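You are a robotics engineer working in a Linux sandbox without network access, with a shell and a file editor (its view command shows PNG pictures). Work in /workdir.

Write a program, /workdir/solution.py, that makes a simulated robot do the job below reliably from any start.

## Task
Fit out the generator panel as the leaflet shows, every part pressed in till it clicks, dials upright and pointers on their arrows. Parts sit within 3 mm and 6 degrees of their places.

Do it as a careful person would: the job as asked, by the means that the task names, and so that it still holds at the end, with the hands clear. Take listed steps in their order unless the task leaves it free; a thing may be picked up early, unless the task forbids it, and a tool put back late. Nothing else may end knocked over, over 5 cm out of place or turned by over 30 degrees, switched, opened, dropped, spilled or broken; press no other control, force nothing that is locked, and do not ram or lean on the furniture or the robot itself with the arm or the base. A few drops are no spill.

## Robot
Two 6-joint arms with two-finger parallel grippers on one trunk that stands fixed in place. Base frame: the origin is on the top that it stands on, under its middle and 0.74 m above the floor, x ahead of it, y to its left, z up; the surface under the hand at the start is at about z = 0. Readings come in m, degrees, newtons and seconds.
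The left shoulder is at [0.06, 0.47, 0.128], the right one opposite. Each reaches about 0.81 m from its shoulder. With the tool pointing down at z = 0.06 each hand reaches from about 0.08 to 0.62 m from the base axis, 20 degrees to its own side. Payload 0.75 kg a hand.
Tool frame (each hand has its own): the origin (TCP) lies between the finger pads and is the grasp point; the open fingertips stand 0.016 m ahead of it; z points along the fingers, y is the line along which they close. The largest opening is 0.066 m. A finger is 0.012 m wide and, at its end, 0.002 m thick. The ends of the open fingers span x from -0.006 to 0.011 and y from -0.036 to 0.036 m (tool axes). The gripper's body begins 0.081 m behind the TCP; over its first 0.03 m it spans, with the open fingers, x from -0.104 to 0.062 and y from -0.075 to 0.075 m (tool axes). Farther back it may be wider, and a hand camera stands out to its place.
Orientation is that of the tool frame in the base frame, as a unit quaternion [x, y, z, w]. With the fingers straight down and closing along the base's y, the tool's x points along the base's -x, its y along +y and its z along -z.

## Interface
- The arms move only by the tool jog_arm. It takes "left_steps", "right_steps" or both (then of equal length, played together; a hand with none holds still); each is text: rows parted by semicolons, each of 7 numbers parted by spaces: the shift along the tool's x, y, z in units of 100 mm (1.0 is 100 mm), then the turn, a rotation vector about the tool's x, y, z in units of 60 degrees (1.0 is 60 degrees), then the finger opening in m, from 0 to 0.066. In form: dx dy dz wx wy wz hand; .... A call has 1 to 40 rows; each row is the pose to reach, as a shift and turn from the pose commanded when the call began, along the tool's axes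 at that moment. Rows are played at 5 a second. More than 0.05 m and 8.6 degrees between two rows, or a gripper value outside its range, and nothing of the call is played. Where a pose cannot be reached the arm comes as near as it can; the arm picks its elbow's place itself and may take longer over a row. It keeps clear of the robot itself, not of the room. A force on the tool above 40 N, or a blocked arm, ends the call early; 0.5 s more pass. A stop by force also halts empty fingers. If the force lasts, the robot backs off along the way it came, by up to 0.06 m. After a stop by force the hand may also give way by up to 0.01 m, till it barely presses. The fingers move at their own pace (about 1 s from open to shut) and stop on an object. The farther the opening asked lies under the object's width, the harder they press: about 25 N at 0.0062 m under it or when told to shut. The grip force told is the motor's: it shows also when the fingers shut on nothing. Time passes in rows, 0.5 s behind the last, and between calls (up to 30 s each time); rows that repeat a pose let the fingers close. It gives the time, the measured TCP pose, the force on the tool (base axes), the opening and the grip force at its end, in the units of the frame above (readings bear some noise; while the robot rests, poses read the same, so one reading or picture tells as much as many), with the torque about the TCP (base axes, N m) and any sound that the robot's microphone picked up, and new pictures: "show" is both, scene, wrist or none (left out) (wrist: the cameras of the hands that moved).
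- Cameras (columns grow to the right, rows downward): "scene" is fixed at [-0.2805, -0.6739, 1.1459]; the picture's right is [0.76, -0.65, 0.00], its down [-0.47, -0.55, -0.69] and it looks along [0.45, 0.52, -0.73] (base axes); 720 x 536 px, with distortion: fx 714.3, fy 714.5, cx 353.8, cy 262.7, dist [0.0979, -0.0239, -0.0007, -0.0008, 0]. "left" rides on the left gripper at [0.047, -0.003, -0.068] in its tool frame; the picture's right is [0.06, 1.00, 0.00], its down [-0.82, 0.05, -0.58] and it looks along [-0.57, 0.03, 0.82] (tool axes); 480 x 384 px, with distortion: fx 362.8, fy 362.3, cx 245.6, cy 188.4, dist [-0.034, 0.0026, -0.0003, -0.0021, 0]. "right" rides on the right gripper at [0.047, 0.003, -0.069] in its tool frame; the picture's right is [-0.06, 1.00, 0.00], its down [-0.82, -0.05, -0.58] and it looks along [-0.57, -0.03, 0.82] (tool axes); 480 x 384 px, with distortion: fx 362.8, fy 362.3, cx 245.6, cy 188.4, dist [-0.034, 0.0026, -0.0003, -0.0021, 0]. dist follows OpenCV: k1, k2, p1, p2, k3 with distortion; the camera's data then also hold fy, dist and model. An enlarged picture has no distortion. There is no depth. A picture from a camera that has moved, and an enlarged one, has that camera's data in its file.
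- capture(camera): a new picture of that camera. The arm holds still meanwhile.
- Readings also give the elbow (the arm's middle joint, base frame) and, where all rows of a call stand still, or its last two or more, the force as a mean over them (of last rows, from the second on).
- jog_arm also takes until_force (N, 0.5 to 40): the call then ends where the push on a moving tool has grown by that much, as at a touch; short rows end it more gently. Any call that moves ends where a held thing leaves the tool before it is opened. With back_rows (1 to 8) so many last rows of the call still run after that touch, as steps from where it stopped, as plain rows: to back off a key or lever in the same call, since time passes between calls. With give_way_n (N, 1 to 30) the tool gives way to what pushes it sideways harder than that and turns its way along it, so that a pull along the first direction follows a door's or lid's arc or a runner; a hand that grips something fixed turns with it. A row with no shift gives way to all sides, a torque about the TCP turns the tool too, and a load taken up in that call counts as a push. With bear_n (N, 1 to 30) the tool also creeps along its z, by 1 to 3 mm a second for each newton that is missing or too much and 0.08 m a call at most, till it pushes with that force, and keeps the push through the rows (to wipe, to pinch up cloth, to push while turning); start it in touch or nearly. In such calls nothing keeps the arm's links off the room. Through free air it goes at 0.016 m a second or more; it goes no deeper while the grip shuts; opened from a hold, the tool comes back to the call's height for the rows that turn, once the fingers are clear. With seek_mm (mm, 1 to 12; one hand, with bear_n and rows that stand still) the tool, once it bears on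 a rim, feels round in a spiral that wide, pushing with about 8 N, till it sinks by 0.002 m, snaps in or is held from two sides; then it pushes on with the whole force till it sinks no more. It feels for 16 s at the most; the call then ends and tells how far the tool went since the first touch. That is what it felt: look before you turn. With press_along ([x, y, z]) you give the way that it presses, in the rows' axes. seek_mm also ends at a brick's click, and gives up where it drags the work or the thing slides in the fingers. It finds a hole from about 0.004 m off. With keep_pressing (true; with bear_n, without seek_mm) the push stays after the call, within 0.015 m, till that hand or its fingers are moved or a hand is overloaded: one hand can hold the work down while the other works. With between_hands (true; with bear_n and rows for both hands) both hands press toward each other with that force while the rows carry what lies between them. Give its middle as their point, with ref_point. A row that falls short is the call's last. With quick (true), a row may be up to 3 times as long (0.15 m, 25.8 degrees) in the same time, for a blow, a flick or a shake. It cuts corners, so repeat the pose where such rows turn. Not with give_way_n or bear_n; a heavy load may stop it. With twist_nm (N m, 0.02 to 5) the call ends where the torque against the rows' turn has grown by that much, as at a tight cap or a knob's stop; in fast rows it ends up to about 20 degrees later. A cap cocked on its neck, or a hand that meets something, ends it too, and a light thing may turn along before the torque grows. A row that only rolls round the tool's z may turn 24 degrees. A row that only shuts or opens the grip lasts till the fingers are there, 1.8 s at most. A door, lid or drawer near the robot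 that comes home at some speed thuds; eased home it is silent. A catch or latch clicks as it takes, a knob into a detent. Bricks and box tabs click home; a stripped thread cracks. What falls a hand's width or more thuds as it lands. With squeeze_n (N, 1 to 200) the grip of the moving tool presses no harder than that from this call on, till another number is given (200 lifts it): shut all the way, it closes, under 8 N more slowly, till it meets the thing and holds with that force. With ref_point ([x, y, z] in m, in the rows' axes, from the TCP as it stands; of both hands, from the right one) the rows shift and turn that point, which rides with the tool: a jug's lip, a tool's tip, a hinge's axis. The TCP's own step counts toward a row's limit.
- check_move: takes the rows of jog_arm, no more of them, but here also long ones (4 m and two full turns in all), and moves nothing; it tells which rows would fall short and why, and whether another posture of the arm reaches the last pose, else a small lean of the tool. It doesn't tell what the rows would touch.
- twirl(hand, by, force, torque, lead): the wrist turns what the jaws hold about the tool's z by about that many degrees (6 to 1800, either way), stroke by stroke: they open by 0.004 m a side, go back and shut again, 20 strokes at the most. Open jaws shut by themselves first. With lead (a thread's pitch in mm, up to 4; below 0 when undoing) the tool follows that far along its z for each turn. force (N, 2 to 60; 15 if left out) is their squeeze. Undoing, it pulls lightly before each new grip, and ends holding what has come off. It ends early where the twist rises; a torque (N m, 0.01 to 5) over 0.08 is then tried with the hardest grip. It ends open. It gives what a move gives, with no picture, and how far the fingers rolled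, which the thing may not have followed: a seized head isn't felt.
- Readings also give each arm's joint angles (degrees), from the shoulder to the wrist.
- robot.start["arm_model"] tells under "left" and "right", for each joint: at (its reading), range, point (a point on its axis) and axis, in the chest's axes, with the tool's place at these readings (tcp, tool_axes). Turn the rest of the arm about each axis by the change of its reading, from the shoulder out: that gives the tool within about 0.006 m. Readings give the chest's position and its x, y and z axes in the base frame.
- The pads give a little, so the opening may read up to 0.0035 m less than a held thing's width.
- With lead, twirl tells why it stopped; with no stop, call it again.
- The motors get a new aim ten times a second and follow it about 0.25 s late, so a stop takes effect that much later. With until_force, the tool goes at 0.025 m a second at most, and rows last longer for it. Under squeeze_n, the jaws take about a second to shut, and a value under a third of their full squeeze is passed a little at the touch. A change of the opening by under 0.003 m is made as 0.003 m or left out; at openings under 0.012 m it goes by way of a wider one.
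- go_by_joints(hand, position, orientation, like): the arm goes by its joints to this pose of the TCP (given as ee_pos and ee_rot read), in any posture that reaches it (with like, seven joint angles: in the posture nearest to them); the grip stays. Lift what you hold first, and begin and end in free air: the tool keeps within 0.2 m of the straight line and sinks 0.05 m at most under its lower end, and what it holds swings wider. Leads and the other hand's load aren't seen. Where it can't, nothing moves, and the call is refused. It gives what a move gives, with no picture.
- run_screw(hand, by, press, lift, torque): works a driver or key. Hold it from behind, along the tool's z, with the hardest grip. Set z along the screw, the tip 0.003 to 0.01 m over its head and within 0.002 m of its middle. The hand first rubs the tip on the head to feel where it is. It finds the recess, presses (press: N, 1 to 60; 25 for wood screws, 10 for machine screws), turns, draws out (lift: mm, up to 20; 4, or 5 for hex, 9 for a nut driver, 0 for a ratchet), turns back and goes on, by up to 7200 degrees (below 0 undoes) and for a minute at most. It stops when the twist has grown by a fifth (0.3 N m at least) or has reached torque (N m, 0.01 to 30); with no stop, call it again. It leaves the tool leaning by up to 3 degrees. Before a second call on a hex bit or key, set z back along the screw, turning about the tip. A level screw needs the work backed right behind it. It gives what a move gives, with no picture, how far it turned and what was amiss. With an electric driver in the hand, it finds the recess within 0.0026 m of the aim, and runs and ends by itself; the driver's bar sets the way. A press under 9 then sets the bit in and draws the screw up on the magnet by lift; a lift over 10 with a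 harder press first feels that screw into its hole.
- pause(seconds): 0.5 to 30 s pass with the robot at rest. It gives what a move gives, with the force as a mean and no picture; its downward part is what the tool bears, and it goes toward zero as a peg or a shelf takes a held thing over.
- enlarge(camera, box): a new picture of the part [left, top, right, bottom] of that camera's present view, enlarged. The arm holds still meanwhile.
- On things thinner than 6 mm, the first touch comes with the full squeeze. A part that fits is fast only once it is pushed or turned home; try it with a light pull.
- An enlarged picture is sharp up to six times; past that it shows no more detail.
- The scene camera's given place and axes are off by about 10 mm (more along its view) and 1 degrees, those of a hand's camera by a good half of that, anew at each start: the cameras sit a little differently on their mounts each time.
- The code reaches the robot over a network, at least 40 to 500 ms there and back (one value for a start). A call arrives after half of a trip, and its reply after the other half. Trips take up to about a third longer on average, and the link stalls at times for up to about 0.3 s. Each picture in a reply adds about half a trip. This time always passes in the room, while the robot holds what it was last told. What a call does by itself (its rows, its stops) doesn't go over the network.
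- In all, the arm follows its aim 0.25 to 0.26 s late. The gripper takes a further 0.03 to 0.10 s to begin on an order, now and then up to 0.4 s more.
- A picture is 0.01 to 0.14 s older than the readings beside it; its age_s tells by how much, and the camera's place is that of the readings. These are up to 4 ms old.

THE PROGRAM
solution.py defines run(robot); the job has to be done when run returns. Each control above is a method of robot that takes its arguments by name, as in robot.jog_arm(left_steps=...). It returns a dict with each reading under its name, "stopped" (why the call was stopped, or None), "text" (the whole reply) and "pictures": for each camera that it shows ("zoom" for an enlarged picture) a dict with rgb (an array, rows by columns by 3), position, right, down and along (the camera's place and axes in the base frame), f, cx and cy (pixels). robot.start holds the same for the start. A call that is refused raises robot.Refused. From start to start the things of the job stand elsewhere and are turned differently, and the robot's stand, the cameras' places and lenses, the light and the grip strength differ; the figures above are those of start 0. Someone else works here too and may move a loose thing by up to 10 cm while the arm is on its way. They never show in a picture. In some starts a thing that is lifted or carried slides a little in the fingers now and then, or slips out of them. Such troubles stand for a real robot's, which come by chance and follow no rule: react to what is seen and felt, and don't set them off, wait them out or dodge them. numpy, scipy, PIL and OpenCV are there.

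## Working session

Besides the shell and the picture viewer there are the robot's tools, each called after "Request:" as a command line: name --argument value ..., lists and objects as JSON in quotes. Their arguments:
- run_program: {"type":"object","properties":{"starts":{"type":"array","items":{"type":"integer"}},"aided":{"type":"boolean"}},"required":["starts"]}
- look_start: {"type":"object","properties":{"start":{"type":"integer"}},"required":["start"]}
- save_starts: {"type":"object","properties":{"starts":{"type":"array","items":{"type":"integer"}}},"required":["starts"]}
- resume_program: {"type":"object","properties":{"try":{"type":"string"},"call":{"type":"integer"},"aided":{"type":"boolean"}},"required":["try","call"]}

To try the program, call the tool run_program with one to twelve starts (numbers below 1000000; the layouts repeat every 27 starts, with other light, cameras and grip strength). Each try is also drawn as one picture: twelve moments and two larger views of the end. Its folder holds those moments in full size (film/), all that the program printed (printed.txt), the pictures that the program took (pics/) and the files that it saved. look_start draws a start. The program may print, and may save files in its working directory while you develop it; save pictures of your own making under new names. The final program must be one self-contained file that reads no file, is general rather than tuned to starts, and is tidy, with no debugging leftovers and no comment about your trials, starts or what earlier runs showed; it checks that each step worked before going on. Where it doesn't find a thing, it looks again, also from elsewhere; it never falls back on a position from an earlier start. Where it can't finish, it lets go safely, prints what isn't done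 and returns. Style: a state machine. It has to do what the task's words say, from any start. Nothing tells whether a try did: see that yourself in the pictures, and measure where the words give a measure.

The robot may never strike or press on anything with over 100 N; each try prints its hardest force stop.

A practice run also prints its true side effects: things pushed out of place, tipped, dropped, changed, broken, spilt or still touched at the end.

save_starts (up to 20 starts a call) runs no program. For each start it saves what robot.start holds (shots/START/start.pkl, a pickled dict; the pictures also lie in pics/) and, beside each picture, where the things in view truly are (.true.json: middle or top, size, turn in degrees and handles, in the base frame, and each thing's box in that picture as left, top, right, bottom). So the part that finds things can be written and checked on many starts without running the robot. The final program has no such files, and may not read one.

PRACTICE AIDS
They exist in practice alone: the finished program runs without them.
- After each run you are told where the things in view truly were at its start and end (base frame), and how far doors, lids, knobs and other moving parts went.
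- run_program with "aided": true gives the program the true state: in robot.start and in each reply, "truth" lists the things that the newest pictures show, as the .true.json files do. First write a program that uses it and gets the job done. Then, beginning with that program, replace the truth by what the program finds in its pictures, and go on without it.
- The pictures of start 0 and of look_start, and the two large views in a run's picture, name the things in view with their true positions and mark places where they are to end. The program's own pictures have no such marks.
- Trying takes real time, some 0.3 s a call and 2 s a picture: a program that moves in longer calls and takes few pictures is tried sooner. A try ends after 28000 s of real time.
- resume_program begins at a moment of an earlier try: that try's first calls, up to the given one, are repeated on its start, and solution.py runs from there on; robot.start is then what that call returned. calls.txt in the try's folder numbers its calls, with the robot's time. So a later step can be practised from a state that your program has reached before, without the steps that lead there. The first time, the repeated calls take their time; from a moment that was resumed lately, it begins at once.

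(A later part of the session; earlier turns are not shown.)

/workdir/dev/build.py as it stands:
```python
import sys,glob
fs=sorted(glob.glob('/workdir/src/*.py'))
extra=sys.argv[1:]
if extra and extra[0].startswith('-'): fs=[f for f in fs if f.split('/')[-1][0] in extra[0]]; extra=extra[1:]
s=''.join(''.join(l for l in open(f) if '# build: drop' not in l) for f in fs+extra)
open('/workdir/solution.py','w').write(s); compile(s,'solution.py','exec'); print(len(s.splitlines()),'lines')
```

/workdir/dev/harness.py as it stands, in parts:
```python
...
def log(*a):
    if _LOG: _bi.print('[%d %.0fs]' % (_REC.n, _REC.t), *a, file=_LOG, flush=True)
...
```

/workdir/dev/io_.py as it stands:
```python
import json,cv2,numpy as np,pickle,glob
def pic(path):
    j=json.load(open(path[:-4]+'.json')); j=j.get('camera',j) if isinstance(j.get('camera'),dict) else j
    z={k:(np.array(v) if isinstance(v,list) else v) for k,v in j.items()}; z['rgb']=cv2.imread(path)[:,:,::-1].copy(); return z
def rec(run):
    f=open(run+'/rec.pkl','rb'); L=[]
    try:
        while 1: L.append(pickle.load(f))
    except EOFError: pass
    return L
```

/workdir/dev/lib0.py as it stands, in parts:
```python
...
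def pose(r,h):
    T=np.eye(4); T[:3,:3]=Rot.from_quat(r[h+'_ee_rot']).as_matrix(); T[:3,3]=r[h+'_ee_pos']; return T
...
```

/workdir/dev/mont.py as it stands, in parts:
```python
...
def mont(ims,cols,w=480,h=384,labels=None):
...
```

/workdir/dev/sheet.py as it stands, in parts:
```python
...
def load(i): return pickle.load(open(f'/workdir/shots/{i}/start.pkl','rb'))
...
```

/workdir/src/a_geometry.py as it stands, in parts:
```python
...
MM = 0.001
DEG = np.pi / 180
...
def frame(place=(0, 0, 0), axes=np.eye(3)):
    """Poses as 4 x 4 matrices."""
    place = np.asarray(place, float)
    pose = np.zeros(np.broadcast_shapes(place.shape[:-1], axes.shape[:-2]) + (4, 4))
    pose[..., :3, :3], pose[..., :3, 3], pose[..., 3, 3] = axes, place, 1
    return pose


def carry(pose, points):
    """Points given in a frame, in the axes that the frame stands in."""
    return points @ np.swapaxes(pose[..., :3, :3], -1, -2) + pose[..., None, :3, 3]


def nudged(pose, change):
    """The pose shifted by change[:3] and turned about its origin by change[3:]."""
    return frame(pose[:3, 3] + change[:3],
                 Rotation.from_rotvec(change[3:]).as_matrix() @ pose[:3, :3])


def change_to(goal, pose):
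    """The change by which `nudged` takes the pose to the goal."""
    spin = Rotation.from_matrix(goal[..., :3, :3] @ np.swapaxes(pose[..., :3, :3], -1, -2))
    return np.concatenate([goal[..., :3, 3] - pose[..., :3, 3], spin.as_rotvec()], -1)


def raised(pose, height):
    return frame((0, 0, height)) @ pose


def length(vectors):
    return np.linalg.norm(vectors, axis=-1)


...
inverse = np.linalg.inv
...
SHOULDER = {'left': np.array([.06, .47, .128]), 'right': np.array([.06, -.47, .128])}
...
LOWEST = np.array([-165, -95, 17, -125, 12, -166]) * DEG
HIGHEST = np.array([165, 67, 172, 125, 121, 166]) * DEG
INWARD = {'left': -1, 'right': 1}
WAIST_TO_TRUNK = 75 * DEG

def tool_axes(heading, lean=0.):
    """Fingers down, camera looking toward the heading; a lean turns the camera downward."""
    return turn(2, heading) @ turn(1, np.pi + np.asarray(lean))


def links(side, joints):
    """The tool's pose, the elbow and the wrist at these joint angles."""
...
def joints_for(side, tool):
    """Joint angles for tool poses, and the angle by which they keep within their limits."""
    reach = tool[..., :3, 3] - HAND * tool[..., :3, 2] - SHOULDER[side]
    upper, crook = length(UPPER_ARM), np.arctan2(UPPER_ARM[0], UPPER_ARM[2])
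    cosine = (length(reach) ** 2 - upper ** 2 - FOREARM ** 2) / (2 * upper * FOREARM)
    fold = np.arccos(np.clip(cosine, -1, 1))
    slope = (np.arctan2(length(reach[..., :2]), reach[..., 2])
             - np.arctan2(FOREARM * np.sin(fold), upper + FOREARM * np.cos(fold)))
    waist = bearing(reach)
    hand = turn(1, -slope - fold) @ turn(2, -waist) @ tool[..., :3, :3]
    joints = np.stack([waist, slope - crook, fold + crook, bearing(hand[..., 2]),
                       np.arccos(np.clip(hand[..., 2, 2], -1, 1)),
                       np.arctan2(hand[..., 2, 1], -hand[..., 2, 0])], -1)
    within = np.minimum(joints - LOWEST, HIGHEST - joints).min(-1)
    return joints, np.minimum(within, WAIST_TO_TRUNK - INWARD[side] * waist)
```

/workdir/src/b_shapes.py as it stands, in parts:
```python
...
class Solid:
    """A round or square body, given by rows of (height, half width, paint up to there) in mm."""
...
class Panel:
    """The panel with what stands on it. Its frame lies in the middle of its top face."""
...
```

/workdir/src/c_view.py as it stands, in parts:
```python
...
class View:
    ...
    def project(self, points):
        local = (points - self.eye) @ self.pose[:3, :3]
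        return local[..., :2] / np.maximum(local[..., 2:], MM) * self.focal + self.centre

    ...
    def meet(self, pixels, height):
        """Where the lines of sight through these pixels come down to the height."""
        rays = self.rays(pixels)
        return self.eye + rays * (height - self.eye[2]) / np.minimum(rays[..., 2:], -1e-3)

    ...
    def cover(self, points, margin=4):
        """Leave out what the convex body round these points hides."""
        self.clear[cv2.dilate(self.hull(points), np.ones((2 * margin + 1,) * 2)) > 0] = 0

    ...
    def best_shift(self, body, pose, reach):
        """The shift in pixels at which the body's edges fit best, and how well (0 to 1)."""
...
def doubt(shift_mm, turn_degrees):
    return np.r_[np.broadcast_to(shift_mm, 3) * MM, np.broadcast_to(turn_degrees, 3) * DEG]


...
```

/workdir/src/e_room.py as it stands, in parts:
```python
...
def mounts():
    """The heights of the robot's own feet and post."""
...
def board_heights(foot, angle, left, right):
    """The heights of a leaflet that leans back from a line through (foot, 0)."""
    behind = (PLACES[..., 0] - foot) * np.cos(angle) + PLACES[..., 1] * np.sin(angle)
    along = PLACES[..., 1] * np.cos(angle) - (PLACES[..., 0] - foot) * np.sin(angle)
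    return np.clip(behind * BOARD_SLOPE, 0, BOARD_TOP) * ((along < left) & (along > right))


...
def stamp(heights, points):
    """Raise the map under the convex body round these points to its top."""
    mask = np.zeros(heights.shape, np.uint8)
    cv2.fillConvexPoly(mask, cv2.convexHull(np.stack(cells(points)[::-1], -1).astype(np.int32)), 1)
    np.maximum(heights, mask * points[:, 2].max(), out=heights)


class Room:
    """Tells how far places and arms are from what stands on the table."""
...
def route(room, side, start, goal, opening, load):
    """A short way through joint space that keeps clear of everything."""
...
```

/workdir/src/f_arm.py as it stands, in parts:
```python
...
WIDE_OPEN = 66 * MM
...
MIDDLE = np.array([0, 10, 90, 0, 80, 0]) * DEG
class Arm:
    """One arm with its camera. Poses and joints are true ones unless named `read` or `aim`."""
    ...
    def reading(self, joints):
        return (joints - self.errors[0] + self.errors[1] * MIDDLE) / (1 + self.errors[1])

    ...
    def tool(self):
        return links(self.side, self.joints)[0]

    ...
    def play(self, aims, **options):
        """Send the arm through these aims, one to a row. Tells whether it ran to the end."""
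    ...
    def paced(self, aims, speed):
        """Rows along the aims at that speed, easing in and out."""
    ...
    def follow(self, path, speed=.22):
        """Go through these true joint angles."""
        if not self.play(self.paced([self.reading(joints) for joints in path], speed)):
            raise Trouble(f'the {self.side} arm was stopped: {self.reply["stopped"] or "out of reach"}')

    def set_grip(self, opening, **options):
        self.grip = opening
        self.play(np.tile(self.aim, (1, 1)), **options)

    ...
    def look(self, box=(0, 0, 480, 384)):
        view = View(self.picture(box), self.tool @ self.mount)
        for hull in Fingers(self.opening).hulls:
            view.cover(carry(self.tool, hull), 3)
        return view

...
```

```bash
cd /workdir; cat > dev/t1.py <<'E'
import sys; sys.path[:0]=['src','dev']
from f_arm import *
from io_ import *
np.set_printoptions(suppress=True,precision=2,linewidth=170)
L=rec('runs/014_start15')
for n,k,r in L[-3:]:
    print(n,{a:(b[:300] if isinstance(b,str) else b) for a,b in k.items()}); print({a:b for a,b in r.items() if 'joint' in a or 'ee_pos' in a or 'chest' in a})
prev=[r for n,k,r in L[1:-1] if n=='jog_arm'][-1]
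T=frame(prev['left_ee_pos'],Rotation.from_quat(prev['left_ee_rot']).as_matrix())
rows=np.array([[float(x) for x in r.split()] for r in L[-1][1]['left_steps'].split(';')])
for r in rows:
    P=T@frame(r[:3]*.1,Rotation.from_rotvec(r[3:6]*60*DEG).as_matrix()); q=joints_for('left',P)[0]; print(q/DEG,P[:3,3],links('left',q)[2])
E
python3 dev/t1.py
```

```text
enlarge {'camera': 'left', 'box': [0, 0, 480, 384]}
{}
jog_arm {'left_steps': '-0.091258 -0.112017 -0.065286 0.022692 -0.005501 -0.037841 0.066000;-0.283964 -0.315982 -0.201169 0.067476 -0.016455 -0.113888 0.066000;-0.540677 -0.532376 -0.378947 0.122321 -0.030006 -0.209626 0.066000;-0.810373 -0.705179 -0.562681 0.175889 -0.043327 -0.306116 0.066000;-1.088215 -0.834286 -0.74938'}
{'left_ee_pos': [0.19, 0.6209, 0.2059], 'left_joint angles': [-60.7, -39.3, 0.0, 129.3, 11.6, 78.6, 139.9], 'right_ee_pos': [0.2556, -0.4607, 0.2362], 'right_joint angles': [-1.9, -31.5, 0.0, 117.5, 4.6, 93.4, -2.1], "left joints allow a turn about the tool's z of": [310.0, -30.0], 'chest position': [-0.0, 0.0001, 0.1279], 'chest axes': [[1.0, 0.0, 0.0], [0.0, 1.0, 0.0], [0.0, 0.0, 1.0]]}
jog_arm {'left_steps': '-0.137463 -0.118864 -0.035617 0.026458 -0.012023 -0.084049 0.066000;-0.208781 -0.171877 -0.053976 0.039357 -0.018083 -0.126169 0.066000'}
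{'left_ee_pos': [0.1726, 0.627, 0.2053], 'left_joint angles': [-65.4, -40.3, 0.0, 129.8, 10.9, 79.5, 140.6], 'right_ee_pos': [0.2555, -0.4608, 0.2364], 'right_joint angles': [-1.9, -31.5, 0.0, 117.5, 4.6, 93.4, -2.1], "left joints allow a turn about the tool's z of": [310.0, -30.0], 'chest position': [-0.0, 0.0001, 0.1279], 'chest axes': [[1.0, 0.0, 0.0], [0.0, 1.0, 0.0], [0.0, 0.0, 1.0]]}
[  65.24  -40.29  129.8   -10.69   79.53 -140.97] [0.17 0.63 0.21] [0.12 0.61 0.4 ]
[  67.55  -40.76  130.03  -10.28   79.98 -141.38] [0.16 0.63 0.2 ] [0.12 0.61 0.4 ]
```

```bash
cd /workdir; python3 - <<'E'
s=open('src/a_geometry.py').read()
s=s.replace("""    within = np.minimum(joints - LOWEST, HIGHEST - joints).min(-1)
    return joints, np.minimum(within, WAIST_TO_TRUNK - INWARD[side] * waist)""","""    elbow_in = INWARD[side] * np.sin(waist) * np.minimum(np.sin(slope), 0) * upper
    return joints, np.minimum.reduce([np.minimum(joints - LOWEST, HIGHEST - joints).min(-1),
                                      WAIST_TO_TRUNK - INWARD[side] * waist,
                                      (ELBOW_TO_TRUNK - elbow_in) / upper])""")
s=s.replace("WAIST_TO_TRUNK = 75 * DEG","WAIST_TO_TRUNK, ELBOW_TO_TRUNK = 75 * DEG, .1")
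open('src/a_geometry.py','w').write(s)
E
cat > dev/t1.py <<'E'
import sys; sys.path[:0]=['src','dev']
from f_arm import *
from io_ import *
np.set_printoptions(suppress=True,precision=2,linewidth=170)
print(joints_for('left',links('left',np.array([65.24,-40.29,129.8,-10.69,79.53,-140.97])*DEG)[0])[1]/DEG)
D=pickle.load(open('runs/014_start0/data.pkl','rb'))
def feats(q,side,mode):
    return
def fit(side,mode):
    S=[c for c in D['cal'] if c[0]==side]
    def true(q,x):
        t=q+x[:6]*DEG
        if 's' in mode: t=t+x[6:12]*DEG*(q-MIDDLE)
        if 'g' in mode:
            T,e,w=links(side,q); r=lambda p:length((p-SHOULDER[side])[:2])
            t[1]+=x[12]*DEG*(r(w)+.5*r(T[:3,3]))*2; t[2]+=x[13]*DEG*((r(w)-r(e))+.5*(r(T[:3,3])-r(e)))*2
        return t
    def res(x,raw=False):
        P=nudged(D['panel'],np.r_[x[20:23]*MM,0,0,x[23]*DEG]); out=[]
        for _,q,z,M,seen,I,sh in S:
            if 'm' in mode: M=nudged(M,x[14:20]*doubt(1,1))
            d=change_to(links(side,true(q,x))[0]@M@seen,P)
            W=np.linalg.cholesky(inverse(inverse(I)+np.diag(doubt(.25,.08)**2))).T
            out.append(d/doubt(1,1) if raw else W@d)
        return np.array(out) if raw else np.r_[np.ravel(out),x[:6]/2,x[6:12]/.5,x[12:14]/1,x[14:17]/3,x[17:20]/.7,x[20:24]/(30,30,.1,10)]
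    s=least_squares(res,np.zeros(24)); r=res(s.x,True)
    print(side,mode,'cost %.0f'%s.cost,'rms',np.sqrt((r**2).mean(0)),'\n   ',s.x)
for side in ('left','right'):
    for mode in ('','s','g','m','sm','gm','sgm'): fit(side,mode)
print([ (np.sqrt(np.diag(inverse(c[5])))/doubt(1,1)) for c in D['cal'][:4]])
E
python3 dev/t1.py
```

```text
-6.54066781512665
left  cost 103 rms [0.38 0.47 0.69 0.44 0.19 0.1 ] 
    [ 0.11  0.29 -0.08  0.98  1.84  0.55 -0.    0.    0.   -0.    0.    0.   -0.   -0.   -0.    0.    0.    0.    0.    0.   -0.04  0.1   0.11  0.11]
left s cost 67 rms [0.29 0.33 0.62 0.35 0.15 0.1 ] 
    [-0.18  0.67 -0.57  0.94  1.85  0.52 -0.51 -0.53 -0.13 -0.13 -0.16 -0.   -0.   -0.    0.    0.    0.    0.    0.    0.    2.31 -1.25 -0.01  0.36]
left g cost 92 rms [0.47 0.54 0.56 0.42 0.17 0.09] 
    [ 0.07  0.8  -0.56  0.96  1.86  0.55 -0.    0.   -0.   -0.    0.    0.   -0.31  0.36  0.    0.    0.    0.    0.    0.   -0.01 -0.66  0.07  0.07]
left m cost 67 rms [0.18 0.2  0.59 0.43 0.17 0.04] 
    [-0.24  0.19 -0.16  0.94  1.89  0.37 -0.    0.   -0.    0.    0.   -0.    0.    0.   -0.61  0.61  1.14  0.24 -0.    0.02 -2.17 -1.29  0.04 -0.03]
left sm cost 52 rms [0.2  0.13 0.58 0.35 0.13 0.06] 
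    [-0.29  0.48 -0.47  0.91  1.89  0.37 -0.28 -0.41 -0.11 -0.11 -0.17 -0.   -0.   -0.   -0.25  0.47  0.86  0.2  -0.03  0.02 -0.06 -1.88 -0.01  0.19]
left gm cost 56 rms [0.29 0.21 0.44 0.41 0.16 0.04] 
    [-0.27  0.68 -0.62  0.93  1.89  0.35 -0.    0.    0.    0.   -0.    0.   -0.29  0.36 -0.54  0.57  1.12  0.24 -0.02  0.02 -2.01 -1.97  0.01 -0.03]
left sgm cost 48 rms [0.2  0.21 0.44 0.37 0.15 0.05] 
    [-0.23  0.85 -0.85  0.92  1.89  0.37 -0.27 -0.15 -0.02 -0.06 -0.11 -0.01 -0.29  0.39 -0.29  0.53  0.95  0.2  -0.05  0.02  0.37 -1.85 -0.01  0.24]
right  cost 40 rms [0.25 0.34 0.51 0.16 0.16 0.11] 
    [-0.39  0.13  0.17  3.43  0.95  1.36 -0.   -0.   -0.    0.   -0.   -0.    0.   -0.   -0.    0.    0.   -0.    0.    0.   -8.56  3.59  0.03  0.77]
right s cost 34 rms [0.2  0.3  0.5  0.16 0.17 0.06] 
    [-0.36  0.18  0.12  3.45  0.93  1.35 -0.16 -0.03 -0.01 -0.05  0.01  0.05  0.    0.    0.    0.   -0.   -0.   -0.    0.   -7.02  3.3   0.02  0.61]
right g cost 40 rms [0.25 0.34 0.51 0.16 0.15 0.11] 
    [-0.39  0.16  0.17  3.43  0.95  1.36 -0.   -0.   -0.   -0.   -0.   -0.   -0.01 -0.01  0.   -0.    0.   -0.   -0.   -0.   -8.56  3.62  0.03  0.77]
right m cost 27 rms [0.23 0.24 0.39 0.11 0.16 0.1 ] 
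    [-0.47 -0.05  0.38  3.42  0.85  1.19 -0.   -0.   -0.    0.    0.   -0.    0.    0.   -0.74 -0.16  0.69 -0.08  0.05  0.15 -7.75  3.46  0.02  0.67]
right sm cost 23 rms [0.24 0.19 0.36 0.12 0.12 0.09] 
    [-0.45  0.05  0.51  3.39  0.68  1.15 -0.01  0.05  0.11  0.25  0.3   0.03  0.   -0.   -0.67 -0.14 -0.73 -0.06  0.02  0.14 -7.67  3.47  0.02  0.7 ]
right gm cost 27 rms [0.23 0.24 0.39 0.11 0.16 0.1 ] 
    [-0.48 -0.11  0.58  3.42  0.83  1.18 -0.   -0.    0.   -0.    0.    0.    0.02 -0.16 -0.75 -0.18  0.63 -0.07  0.04  0.15 -7.75  3.36  0.02  0.67]
right sgm cost 23 rms [0.23 0.19 0.35 0.12 0.13 0.09] 
    [-0.43  0.53  0.03  3.39  0.68  1.16 -0.01  0.27  0.11  0.25  0.34  0.03 -0.36  0.5  -0.64 -0.11 -0.73 -0.06  0.02  0.14 -7.82  3.54  0.02  0.7 ]
[array([0.06, 0.05, 0.19, 0.17, 0.11, 0.03]), array([0.05, 0.05, 0.1 , 0.11, 0.1 , 0.04]), array([0.1 , 0.06, 0.1 , 0.07, 0.05, 0.03]), array([0.06, 0.13, 0.14, 0.07, 0.06, 0.04])]
```

```bash
cd /workdir; python3 - <<'E'
s=open('dev/t1.py').read()
s=s.replace("'\\n   ',s.x)","'\\n   ',s.x,'\\n',np.c_[r,[c[1]/DEG for c in S]])").replace("('','s','g','m','sm','gm','sgm')","('m',)")
open('dev/t1.py','w').write(s)
E
python3 dev/t1.py
```

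```text
-6.54066781512665
left m cost 67 rms [0.18 0.2  0.59 0.43 0.17 0.04] 
    [-0.24  0.19 -0.16  0.94  1.89  0.37 -0.    0.   -0.    0.    0.   -0.    0.    0.   -0.61  0.61  1.14  0.24 -0.    0.02 -2.17 -1.29  0.04 -0.03] 
 [[  -0.21   -0.19    0.41    0.19   -0.17    0.02  -42.48   14.96   63.92  -29.22   93.2  -106.13]
 [  -0.32   -0.03    0.85    0.08   -0.19   -0.01  -72.19  -11.58  124.97   26.62   47.    122.39]
 [   0.01   -0.02    0.12    0.11   -0.07   -0.02  -45.69   38.81   45.08   -4.56  108.56  162.95]
 [   0.26   -0.13    0.81    0.1    -0.03    0.06  -29.07   -9.26  106.61  -15.58   81.95   92.71]
 [  -0.08    0.36    0.31    0.24   -0.18   -0.07  -65.38   17.7    77.32   24.05  100.09   56.33]
 [   0.15   -0.02   -0.81   -1.06   -0.33    0.06  -60.3   -20.77  133.    -21.93   42.34 -137.86]
 [   0.04   -0.08   -0.06    0.31   -0.07   -0.01  -72.62    2.07   84.42   -5.03   77.45 -162.35]
 [   0.16    0.37   -0.65    0.38    0.06   -0.05  -70.91   42.99   37.93    4.81  111.54 -159.47]]
right m cost 27 rms [0.23 0.24 0.39 0.11 0.16 0.1 ] 
    [-0.47 -0.05  0.38  3.42  0.85  1.19 -0.   -0.   -0.    0.    0.   -0.    0.    0.   -0.74 -0.16  0.69 -0.08  0.05  0.15 -7.75  3.46  0.02  0.67] 
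 [[  0.14   0.09   0.67  -0.2   -0.2   -0.01  70.64  33.93  43.97  21.13  83.15 131.56]
 [ -0.1    0.42  -0.01   0.02   0.11   0.01  74.54  40.84  26.5   -4.85 111.32 -47.15]
 [  0.24   0.1    0.03  -0.04   0.04  -0.02  67.09  14.46  78.84   2.17  73.47 -26.2 ]
 [ -0.09   0.29  -0.51   0.01  -0.02  -0.17  51.71  41.12  32.77  10.17  99.69 -67.56]
 [ -0.39  -0.32  -0.11  -0.11  -0.09  -0.04  65.19  40.34  53.67   8.39  79.05 -58.41]
 [  0.25  -0.15  -0.34   0.2    0.32   0.18  71.93  40.34  45.41  -6.79  80.14   9.31]
 [ -0.28  -0.14   0.42   0.01  -0.07   0.01  70.02  50.67  21.78  25.63 100.31 104.47]
 [  0.18  -0.23   0.42  -0.08   0.18   0.14  66.1   56.49  19.91   8.42  76.09 152.87]]
[array([0.06, 0.05, 0.19, 0.17, 0.11, 0.03]), array([0.05, 0.05, 0.1 , 0.11, 0.1 , 0.04]), array([0.1 , 0.06, 0.1 , 0.07, 0.05, 0.03]), array([0.06, 0.13, 0.14, 0.07, 0.06, 0.04])]
```

```bash
cd /workdir; cat > dev/t1.py <<'E'
import sys; sys.path[:0]=['src','dev']
from f_arm import *
from io_ import *; from mont import mont
D=pickle.load(open('runs/014_start0/data.pkl','rb'))
ims=[c[2]['rgb'][:,:,::-1] for c in D['close'][1::2]]; 
cv2.imwrite('v/m.jpg',mont(ims,4,440,352,[c[3]['name'] for c in D['close'][1::2]]),[1,92])
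cv2.imwrite('v/m2.jpg',mont([c[2]['rgb'][:,:,::-1] for c in D['sur'][:6]+D['sur'][12:18]],4,440,352),[1,92])
E
python3 dev/t1.py
```

```text
(no output)
```

View /workdir/v/m.jpg

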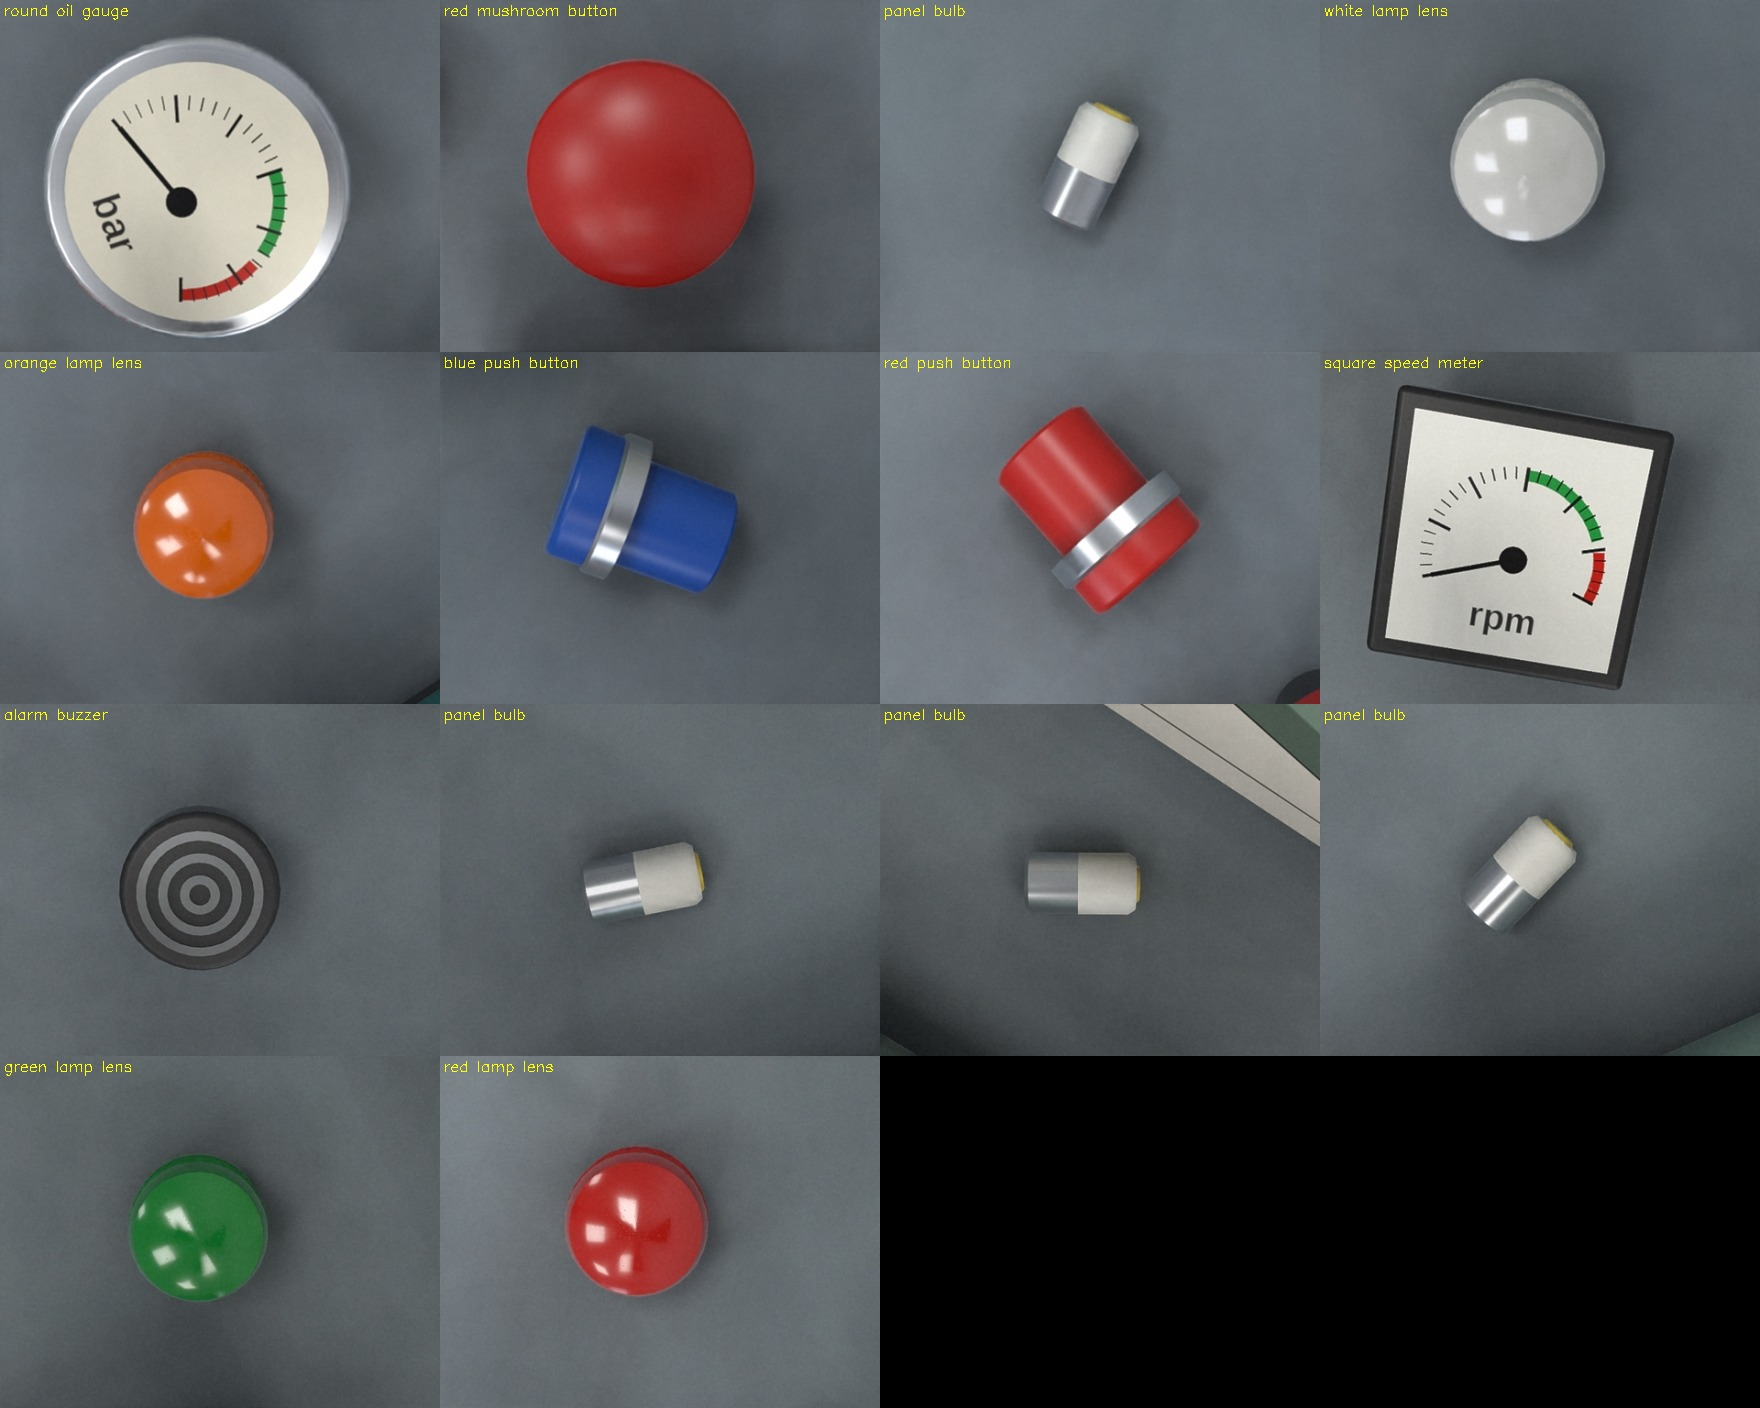

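View /workdir/v/m2.jpg

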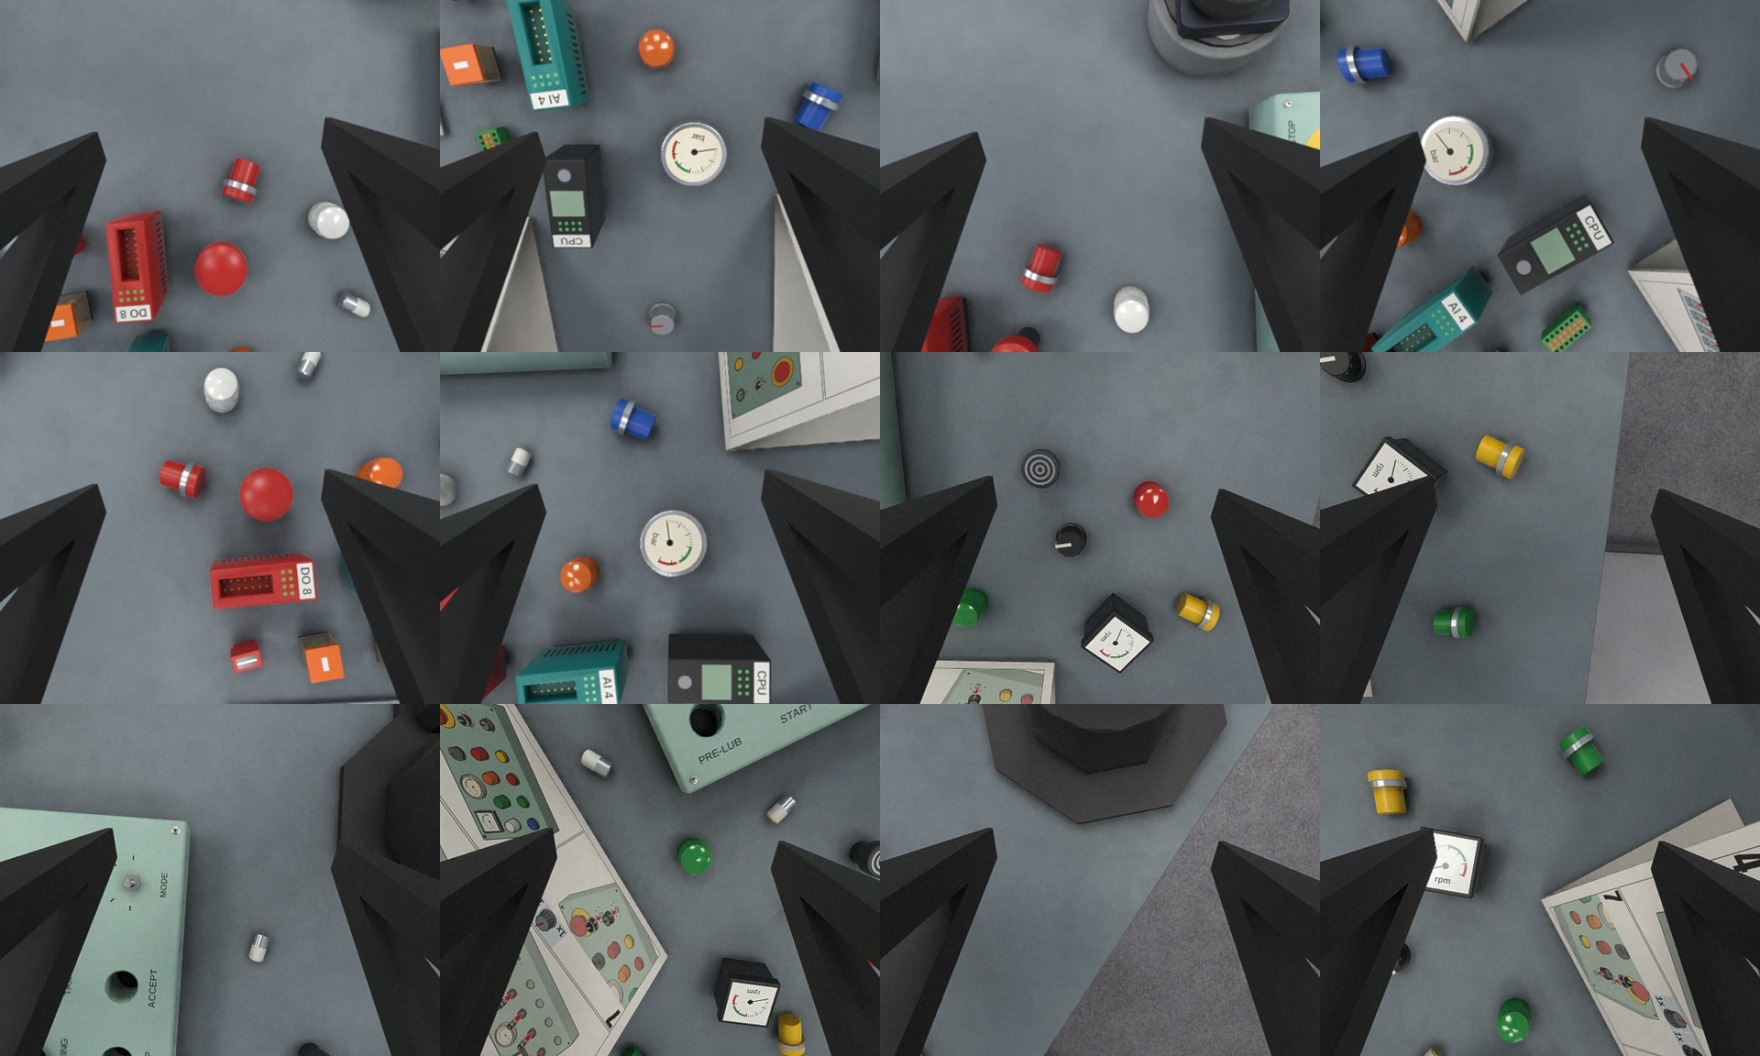

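```bash
cd /workdir
cat > dev/x_lib.py <<'E'
import pickle
NO=np.zeros((0,4))
S=dict(
 meter=Solid((0,22,0),(28,22,0),(28,24,0),(39,24,0),(39,20.5,0),(39,0,0),square=True),
 gauge=Solid((0,22.5,0),(28,22.5,0),(28,26,0),(37,26,0),(39,22.5,0),(39,0,0)),
 buzzer=Solid((0,11,0),(20,11,0),(20,15,0),(33,15,0),(33,0,0)),
 mush=Solid((0,11,0),(20,11,0),(20,14.5,0),(33,14.5,0),(33,20,0),(43,20,0),(48,0,0)),
 knob=Solid((0,14.5,0),(2,14.5,0),(2,12.25,0),(18,11.25,0),(18,0,0)),
 lens=Solid((0,14,0),(22,14,0),(26,12.5,0),(29,0,0)),
 bulb=Solid((0,6.5,0),(12,6.5,0),(22.5,6.5,0),(24,5,0),(24,0,0)),
 button=Solid((0,11,0),(20,11,0),(20,15,0),(24.5,15,0),(24.5,13.5,0),(33,13.5,0),(33,0,0)))
PINCH=np.array([3.7,0,11])*MM
BAND=np.array([.7,2.6,1.4,1.2,1.1,.7])*DEG
U=doubt(1,1)
def restore(robot,D):
    arms={}
    for s in ('left','right'):
        a=Arm.__new__(Arm); a.robot=robot; a.side=s; a.errors=D['errors'][s]; a.mount=D['mount'][s]; a.told_mount=D['told'][s]; a.grip=WIDE_OPEN; arms[s]=a
        a.read=a.aim=[m[1] for m in D['moves'][:D['n']] if m[0]==s][-1]; a.opening=.066
    return arms
def settle(arm,goal,onward,tries=5,first=True):
    target=arm.reading(joints_for(arm.side,goal)[0])
    way=np.where(joints_for(arm.side,frame(onward*MM)@goal)[0]>=joints_for(arm.side,goal)[0],1,-1)
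    aim=target.copy() if first else arm.aim+target-arm.read; back=BAND*np.ones(6) if first else BAND*((target-arm.read)*way<-.03*DEG)
    for k in range(tries):
        rows=arm.paced([aim-back*way],.06) if back.any() else np.zeros((0,6))
        arm.play(np.vstack([rows,aim-back*way*.5,aim-back*way*.15,aim]))
        e=change_to(goal,arm.tool)/U; log('  settle',e,(arm.aim-arm.read)/DEG*way)
        if length(e[:2])<.25 and abs(e[2])<1 and length(e[3:])<.4: break
        miss=target-arm.read; aim=aim+miss; back=BAND*(miss*way<-.03*DEG)
def slide(arm,goal,speed=.04,**o):
    start=arm.tool; d=change_to(goal,start); lag=arm.aim-arm.read
    J=joints_for(arm.side,np.array([nudged(start,d*t) for t in np.linspace(0,1,8)[1:]]))[0]
    r=arm.play(arm.paced(arm.reading(J)+lag,speed),**o); log('  slide',change_to(goal,arm.tool)/U,arm.reply[arm.side+'_ft_force'],arm.opening); return r
def snap(arm,box=(0,0,480,384)): return arm.look(box)
def seat(arm,panel):
    v=arm.look()
E
cat > dev/x_ins.py <<'E'
def run(robot):
    D=pickle.load(open('/workdir/runs/014_start0/data.pkl','rb')); D['n']=21
    st=pickle.load(open('/workdir/runs/014_start0/rec.pkl','rb')); D['told']={s:Arm(type('R',(),dict(start=st)),s).told_mount for s in ('left','right')}
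    arms=restore(robot,D); arm=arms['left']; panel=Panel(); panel.pose=D['panel']
    h=np.maximum(mounts(),board_heights(.48,0,1,-1)); stamp(h,carry(panel.pose,panel.corners)+(0,0,.03)); room=Room(np.maximum(h,.045))
    def go(pose): arm.follow(route(room,arm.side,arm.joints,joints_for(arm.side,pose)[0],.04,NO)[1:])
    keep=[]
    for name,xy,tip,width,sock,depth,head in (('buzzer',(.278,.352),22.5,30,(30.5,61),20,-40),('lens',(.302,.444),12,28,(37.5,-5),0,-40)):
        solid=S[name]; P=frame((xy[0]-.002,xy[1]+.002,0)); axes=tool_axes(head*DEG)
        grasp=lambda P:frame(P[:3,3]+(0,0,(tip+5)*MM)-axes@PINCH,axes)
        go(raised(grasp(P),.07)); v=arm.look(); sc,sh=v.best_shift(solid,P,30); P=frame(v.meet(v.project(P[:3,3]+(0,0,.025))+sh,.025)*(1,1,0))
        P,I,share=v.fit(solid,P,doubt((5,5,.7),(.3,.3,.01)),(6,4,3,2,2)); log(name,sc,share,P[:3,3]/MM)
        arm.grip=(width+16)*MM; G=grasp(P); settle(arm,raised(G,.025),np.array([0,0,-1])); slide(arm,G); arm.look()
        arm.set_grip((width-8)*MM); log('grip',arm.opening,arm.reply['left_gripper_force']); H=inverse(arm.tool)@P
        def inhand(v,H):
            T,I,share=v.fit(solid,arm.tool@H,doubt((3,1,3),(1,4,1)),(10,7,5,4,3,2,2),axes=arm.tool[:3,:3]); N=inverse(arm.tool)@T
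            log('inhand',share,change_to(N,H)/U,np.sqrt(np.diag(inverse(I)))/U); keep.append((name,v.rgb.astype('u1'),v.pose,arm.tool,T,arm.opening)); return N
        inhand(arm.look(),H); slide(arm,raised(arm.tool,.06),.08); H=inhand(arm.look(),H)
        def at(gap):
            Q=panel.pose@frame((sock[0]*MM,sock[1]*MM,gap*MM)); A=(arm.tool@H)[:3,:3]
            fix=Rotation.align_vectors([Q[:3,2]],[A[:,2]])[0].as_matrix(); return frame(Q[:3,3],fix@A)@inverse(H)
        top=10 if name=='lens' else 0
        go(at(top+45)); settle(arm,at(top+10),np.array([0,0,-1]))
        for k in range(2):
            v=arm.look(); H=inhand(v,H); v.cover(carry(arm.tool@H,solid.rims[0]),3)
            T,I,share=v.fit(panel,panel.pose,doubt(2,.5),(10,7,5,4,3,2,2)); log('panel',share,change_to(T,panel.pose)/U); panel.pose=T
            if k==0: settle(arm,at(top+5),np.array([0,0,-1]),first=False)
        log('to go',change_to(at(-depth),arm.tool)/U)
        slide(arm,at(top-6),.02); arm.look(); slide(arm,at(-depth+3),.02); arm.look()
        arm.play(np.tile(arm.aim,(10,1)),bear_n=20); log('bear',change_to(at(-depth),arm.tool)/U,arm.reply['left_ft_force']); log(arm.reply['text']); inhand(arm.look(),H)
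        arm.aim=arm.read.copy(); arm.set_grip((width+10)*MM); log('opened',change_to(at(-depth),arm.tool)/U); slide(arm,raised(arm.tool,.06),.08); arm.look()
    pickle.dump(keep,open('keep.pkl','wb'))
E
python3 -c "
import pickle;D=pickle.load(open('runs/014_start0/data.pkl','rb'));print([m[0][0] for m in D['moves']][:24])"; sed -n 42,47p runs/014_start0/calls.txt | cut -c1-100; python3 dev/build.py dev/x_lib.py dev/x_ins.py dev/harness.py
```

```text
['r', 'l', 'l', 'l', 'l', 'l', 'l', 'l', 'l', 'l', 'l', 'l', 'r', 'r', 'r', 'r', 'r', 'r', 'r', 'r', 'r', 'r', 'r', 'r']
42 93.1 s jog_arm
43 93.5 s enlarge
44 99.1 s jog_arm
45 99.5 s enlarge
46 102.8 s jog_arm
47 103.2 s enlarge
795 lines
```

Request:
resume_program --try "runs/014_start0" --call 44

```text
start 0: the program ran to its end; ended at 215 s after 70 calls; force stops 0; side effects: none; picture: runs/015_start0/film.png
truly, at the start (base frame, m): generator panel middle [0.24, 0.128, 0.033], turned 179.0 degrees; square speed meter middle [0.43, 0.423, 0.02], turned -36.0 degrees; round oil gauge middle [0.443, -0.134, 0.02], turned -105.0 degrees; alarm buzzer middle [0.278, 0.352, 0.017], turned 99.0 degrees; red mushroom button middle [0.265, -0.169, 0.024], turned 39.0 degrees; panel bulb middle [0.182, 0.301, 0.007], turned 164.0 degrees; panel bulb middle [0.311, -0.058, 0.007], turned -119.0 degrees; panel bulb middle [0.453, 0.178, 0.007], turned 123.0 degrees; panel bulb middle [0.332, 0.28, 0.007], turned -160.0 degrees; white lamp lens middle [0.236, -0.078, 0.014], turned 117.0 degrees; green lamp lens middle [0.416, 0.282, 0.014], turned 5.0 degrees; orange lamp lens middle [0.362, -0.158, 0.014], turned 8.0 degrees; red lamp lens middle [0.302, 0.444, 0.014], turned -50.0 degrees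; blue push button middle [0.415, -0.03, 0.013], turned -25.0 degrees; green push button middle [0.569, 0.459, 0.013], turned -81.0 degrees; red push button middle [0.199, -0.148, 0.013], turned 158.0 degrees
truly, at the end (base frame, m): generator panel middle [0.24, 0.128, 0.033], turned 179.0 degrees; square speed meter middle [0.43, 0.423, 0.02], turned -36.0 degrees; round oil gauge middle [0.443, -0.134, 0.02], turned -105.0 degrees; alarm buzzer middle [0.208, 0.069, 0.049], turned 99.0 degrees; red mushroom button middle [0.265, -0.169, 0.024], turned 39.0 degrees; panel bulb middle [0.182, 0.301, 0.007], turned 164.0 degrees; panel bulb middle [0.311, -0.058, 0.007], turned -119.0 degrees; panel bulb middle [0.453, 0.178, 0.007], turned 123.0 degrees; panel bulb middle [0.332, 0.28, 0.007], turned -160.0 degrees; white lamp lens middle [0.236, -0.078, 0.014], turned 117.0 degrees; green lamp lens middle [0.416, 0.282, 0.014], turned 5.0 degrees; orange lamp lens middle [0.362, -0.158, 0.014], turned 8.0 degrees; red lamp lens middle [0.203, 0.135, 0.067], turned -52.0 degrees; blue push button middle [0.415, -0.03, 0.013], turned -25.0 degrees; green push button middle [0.569, 0.459, 0.013], turned -81.0 degrees; red push button middle [0.199, -0.148, 0.013], turned 158.0 degrees
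```

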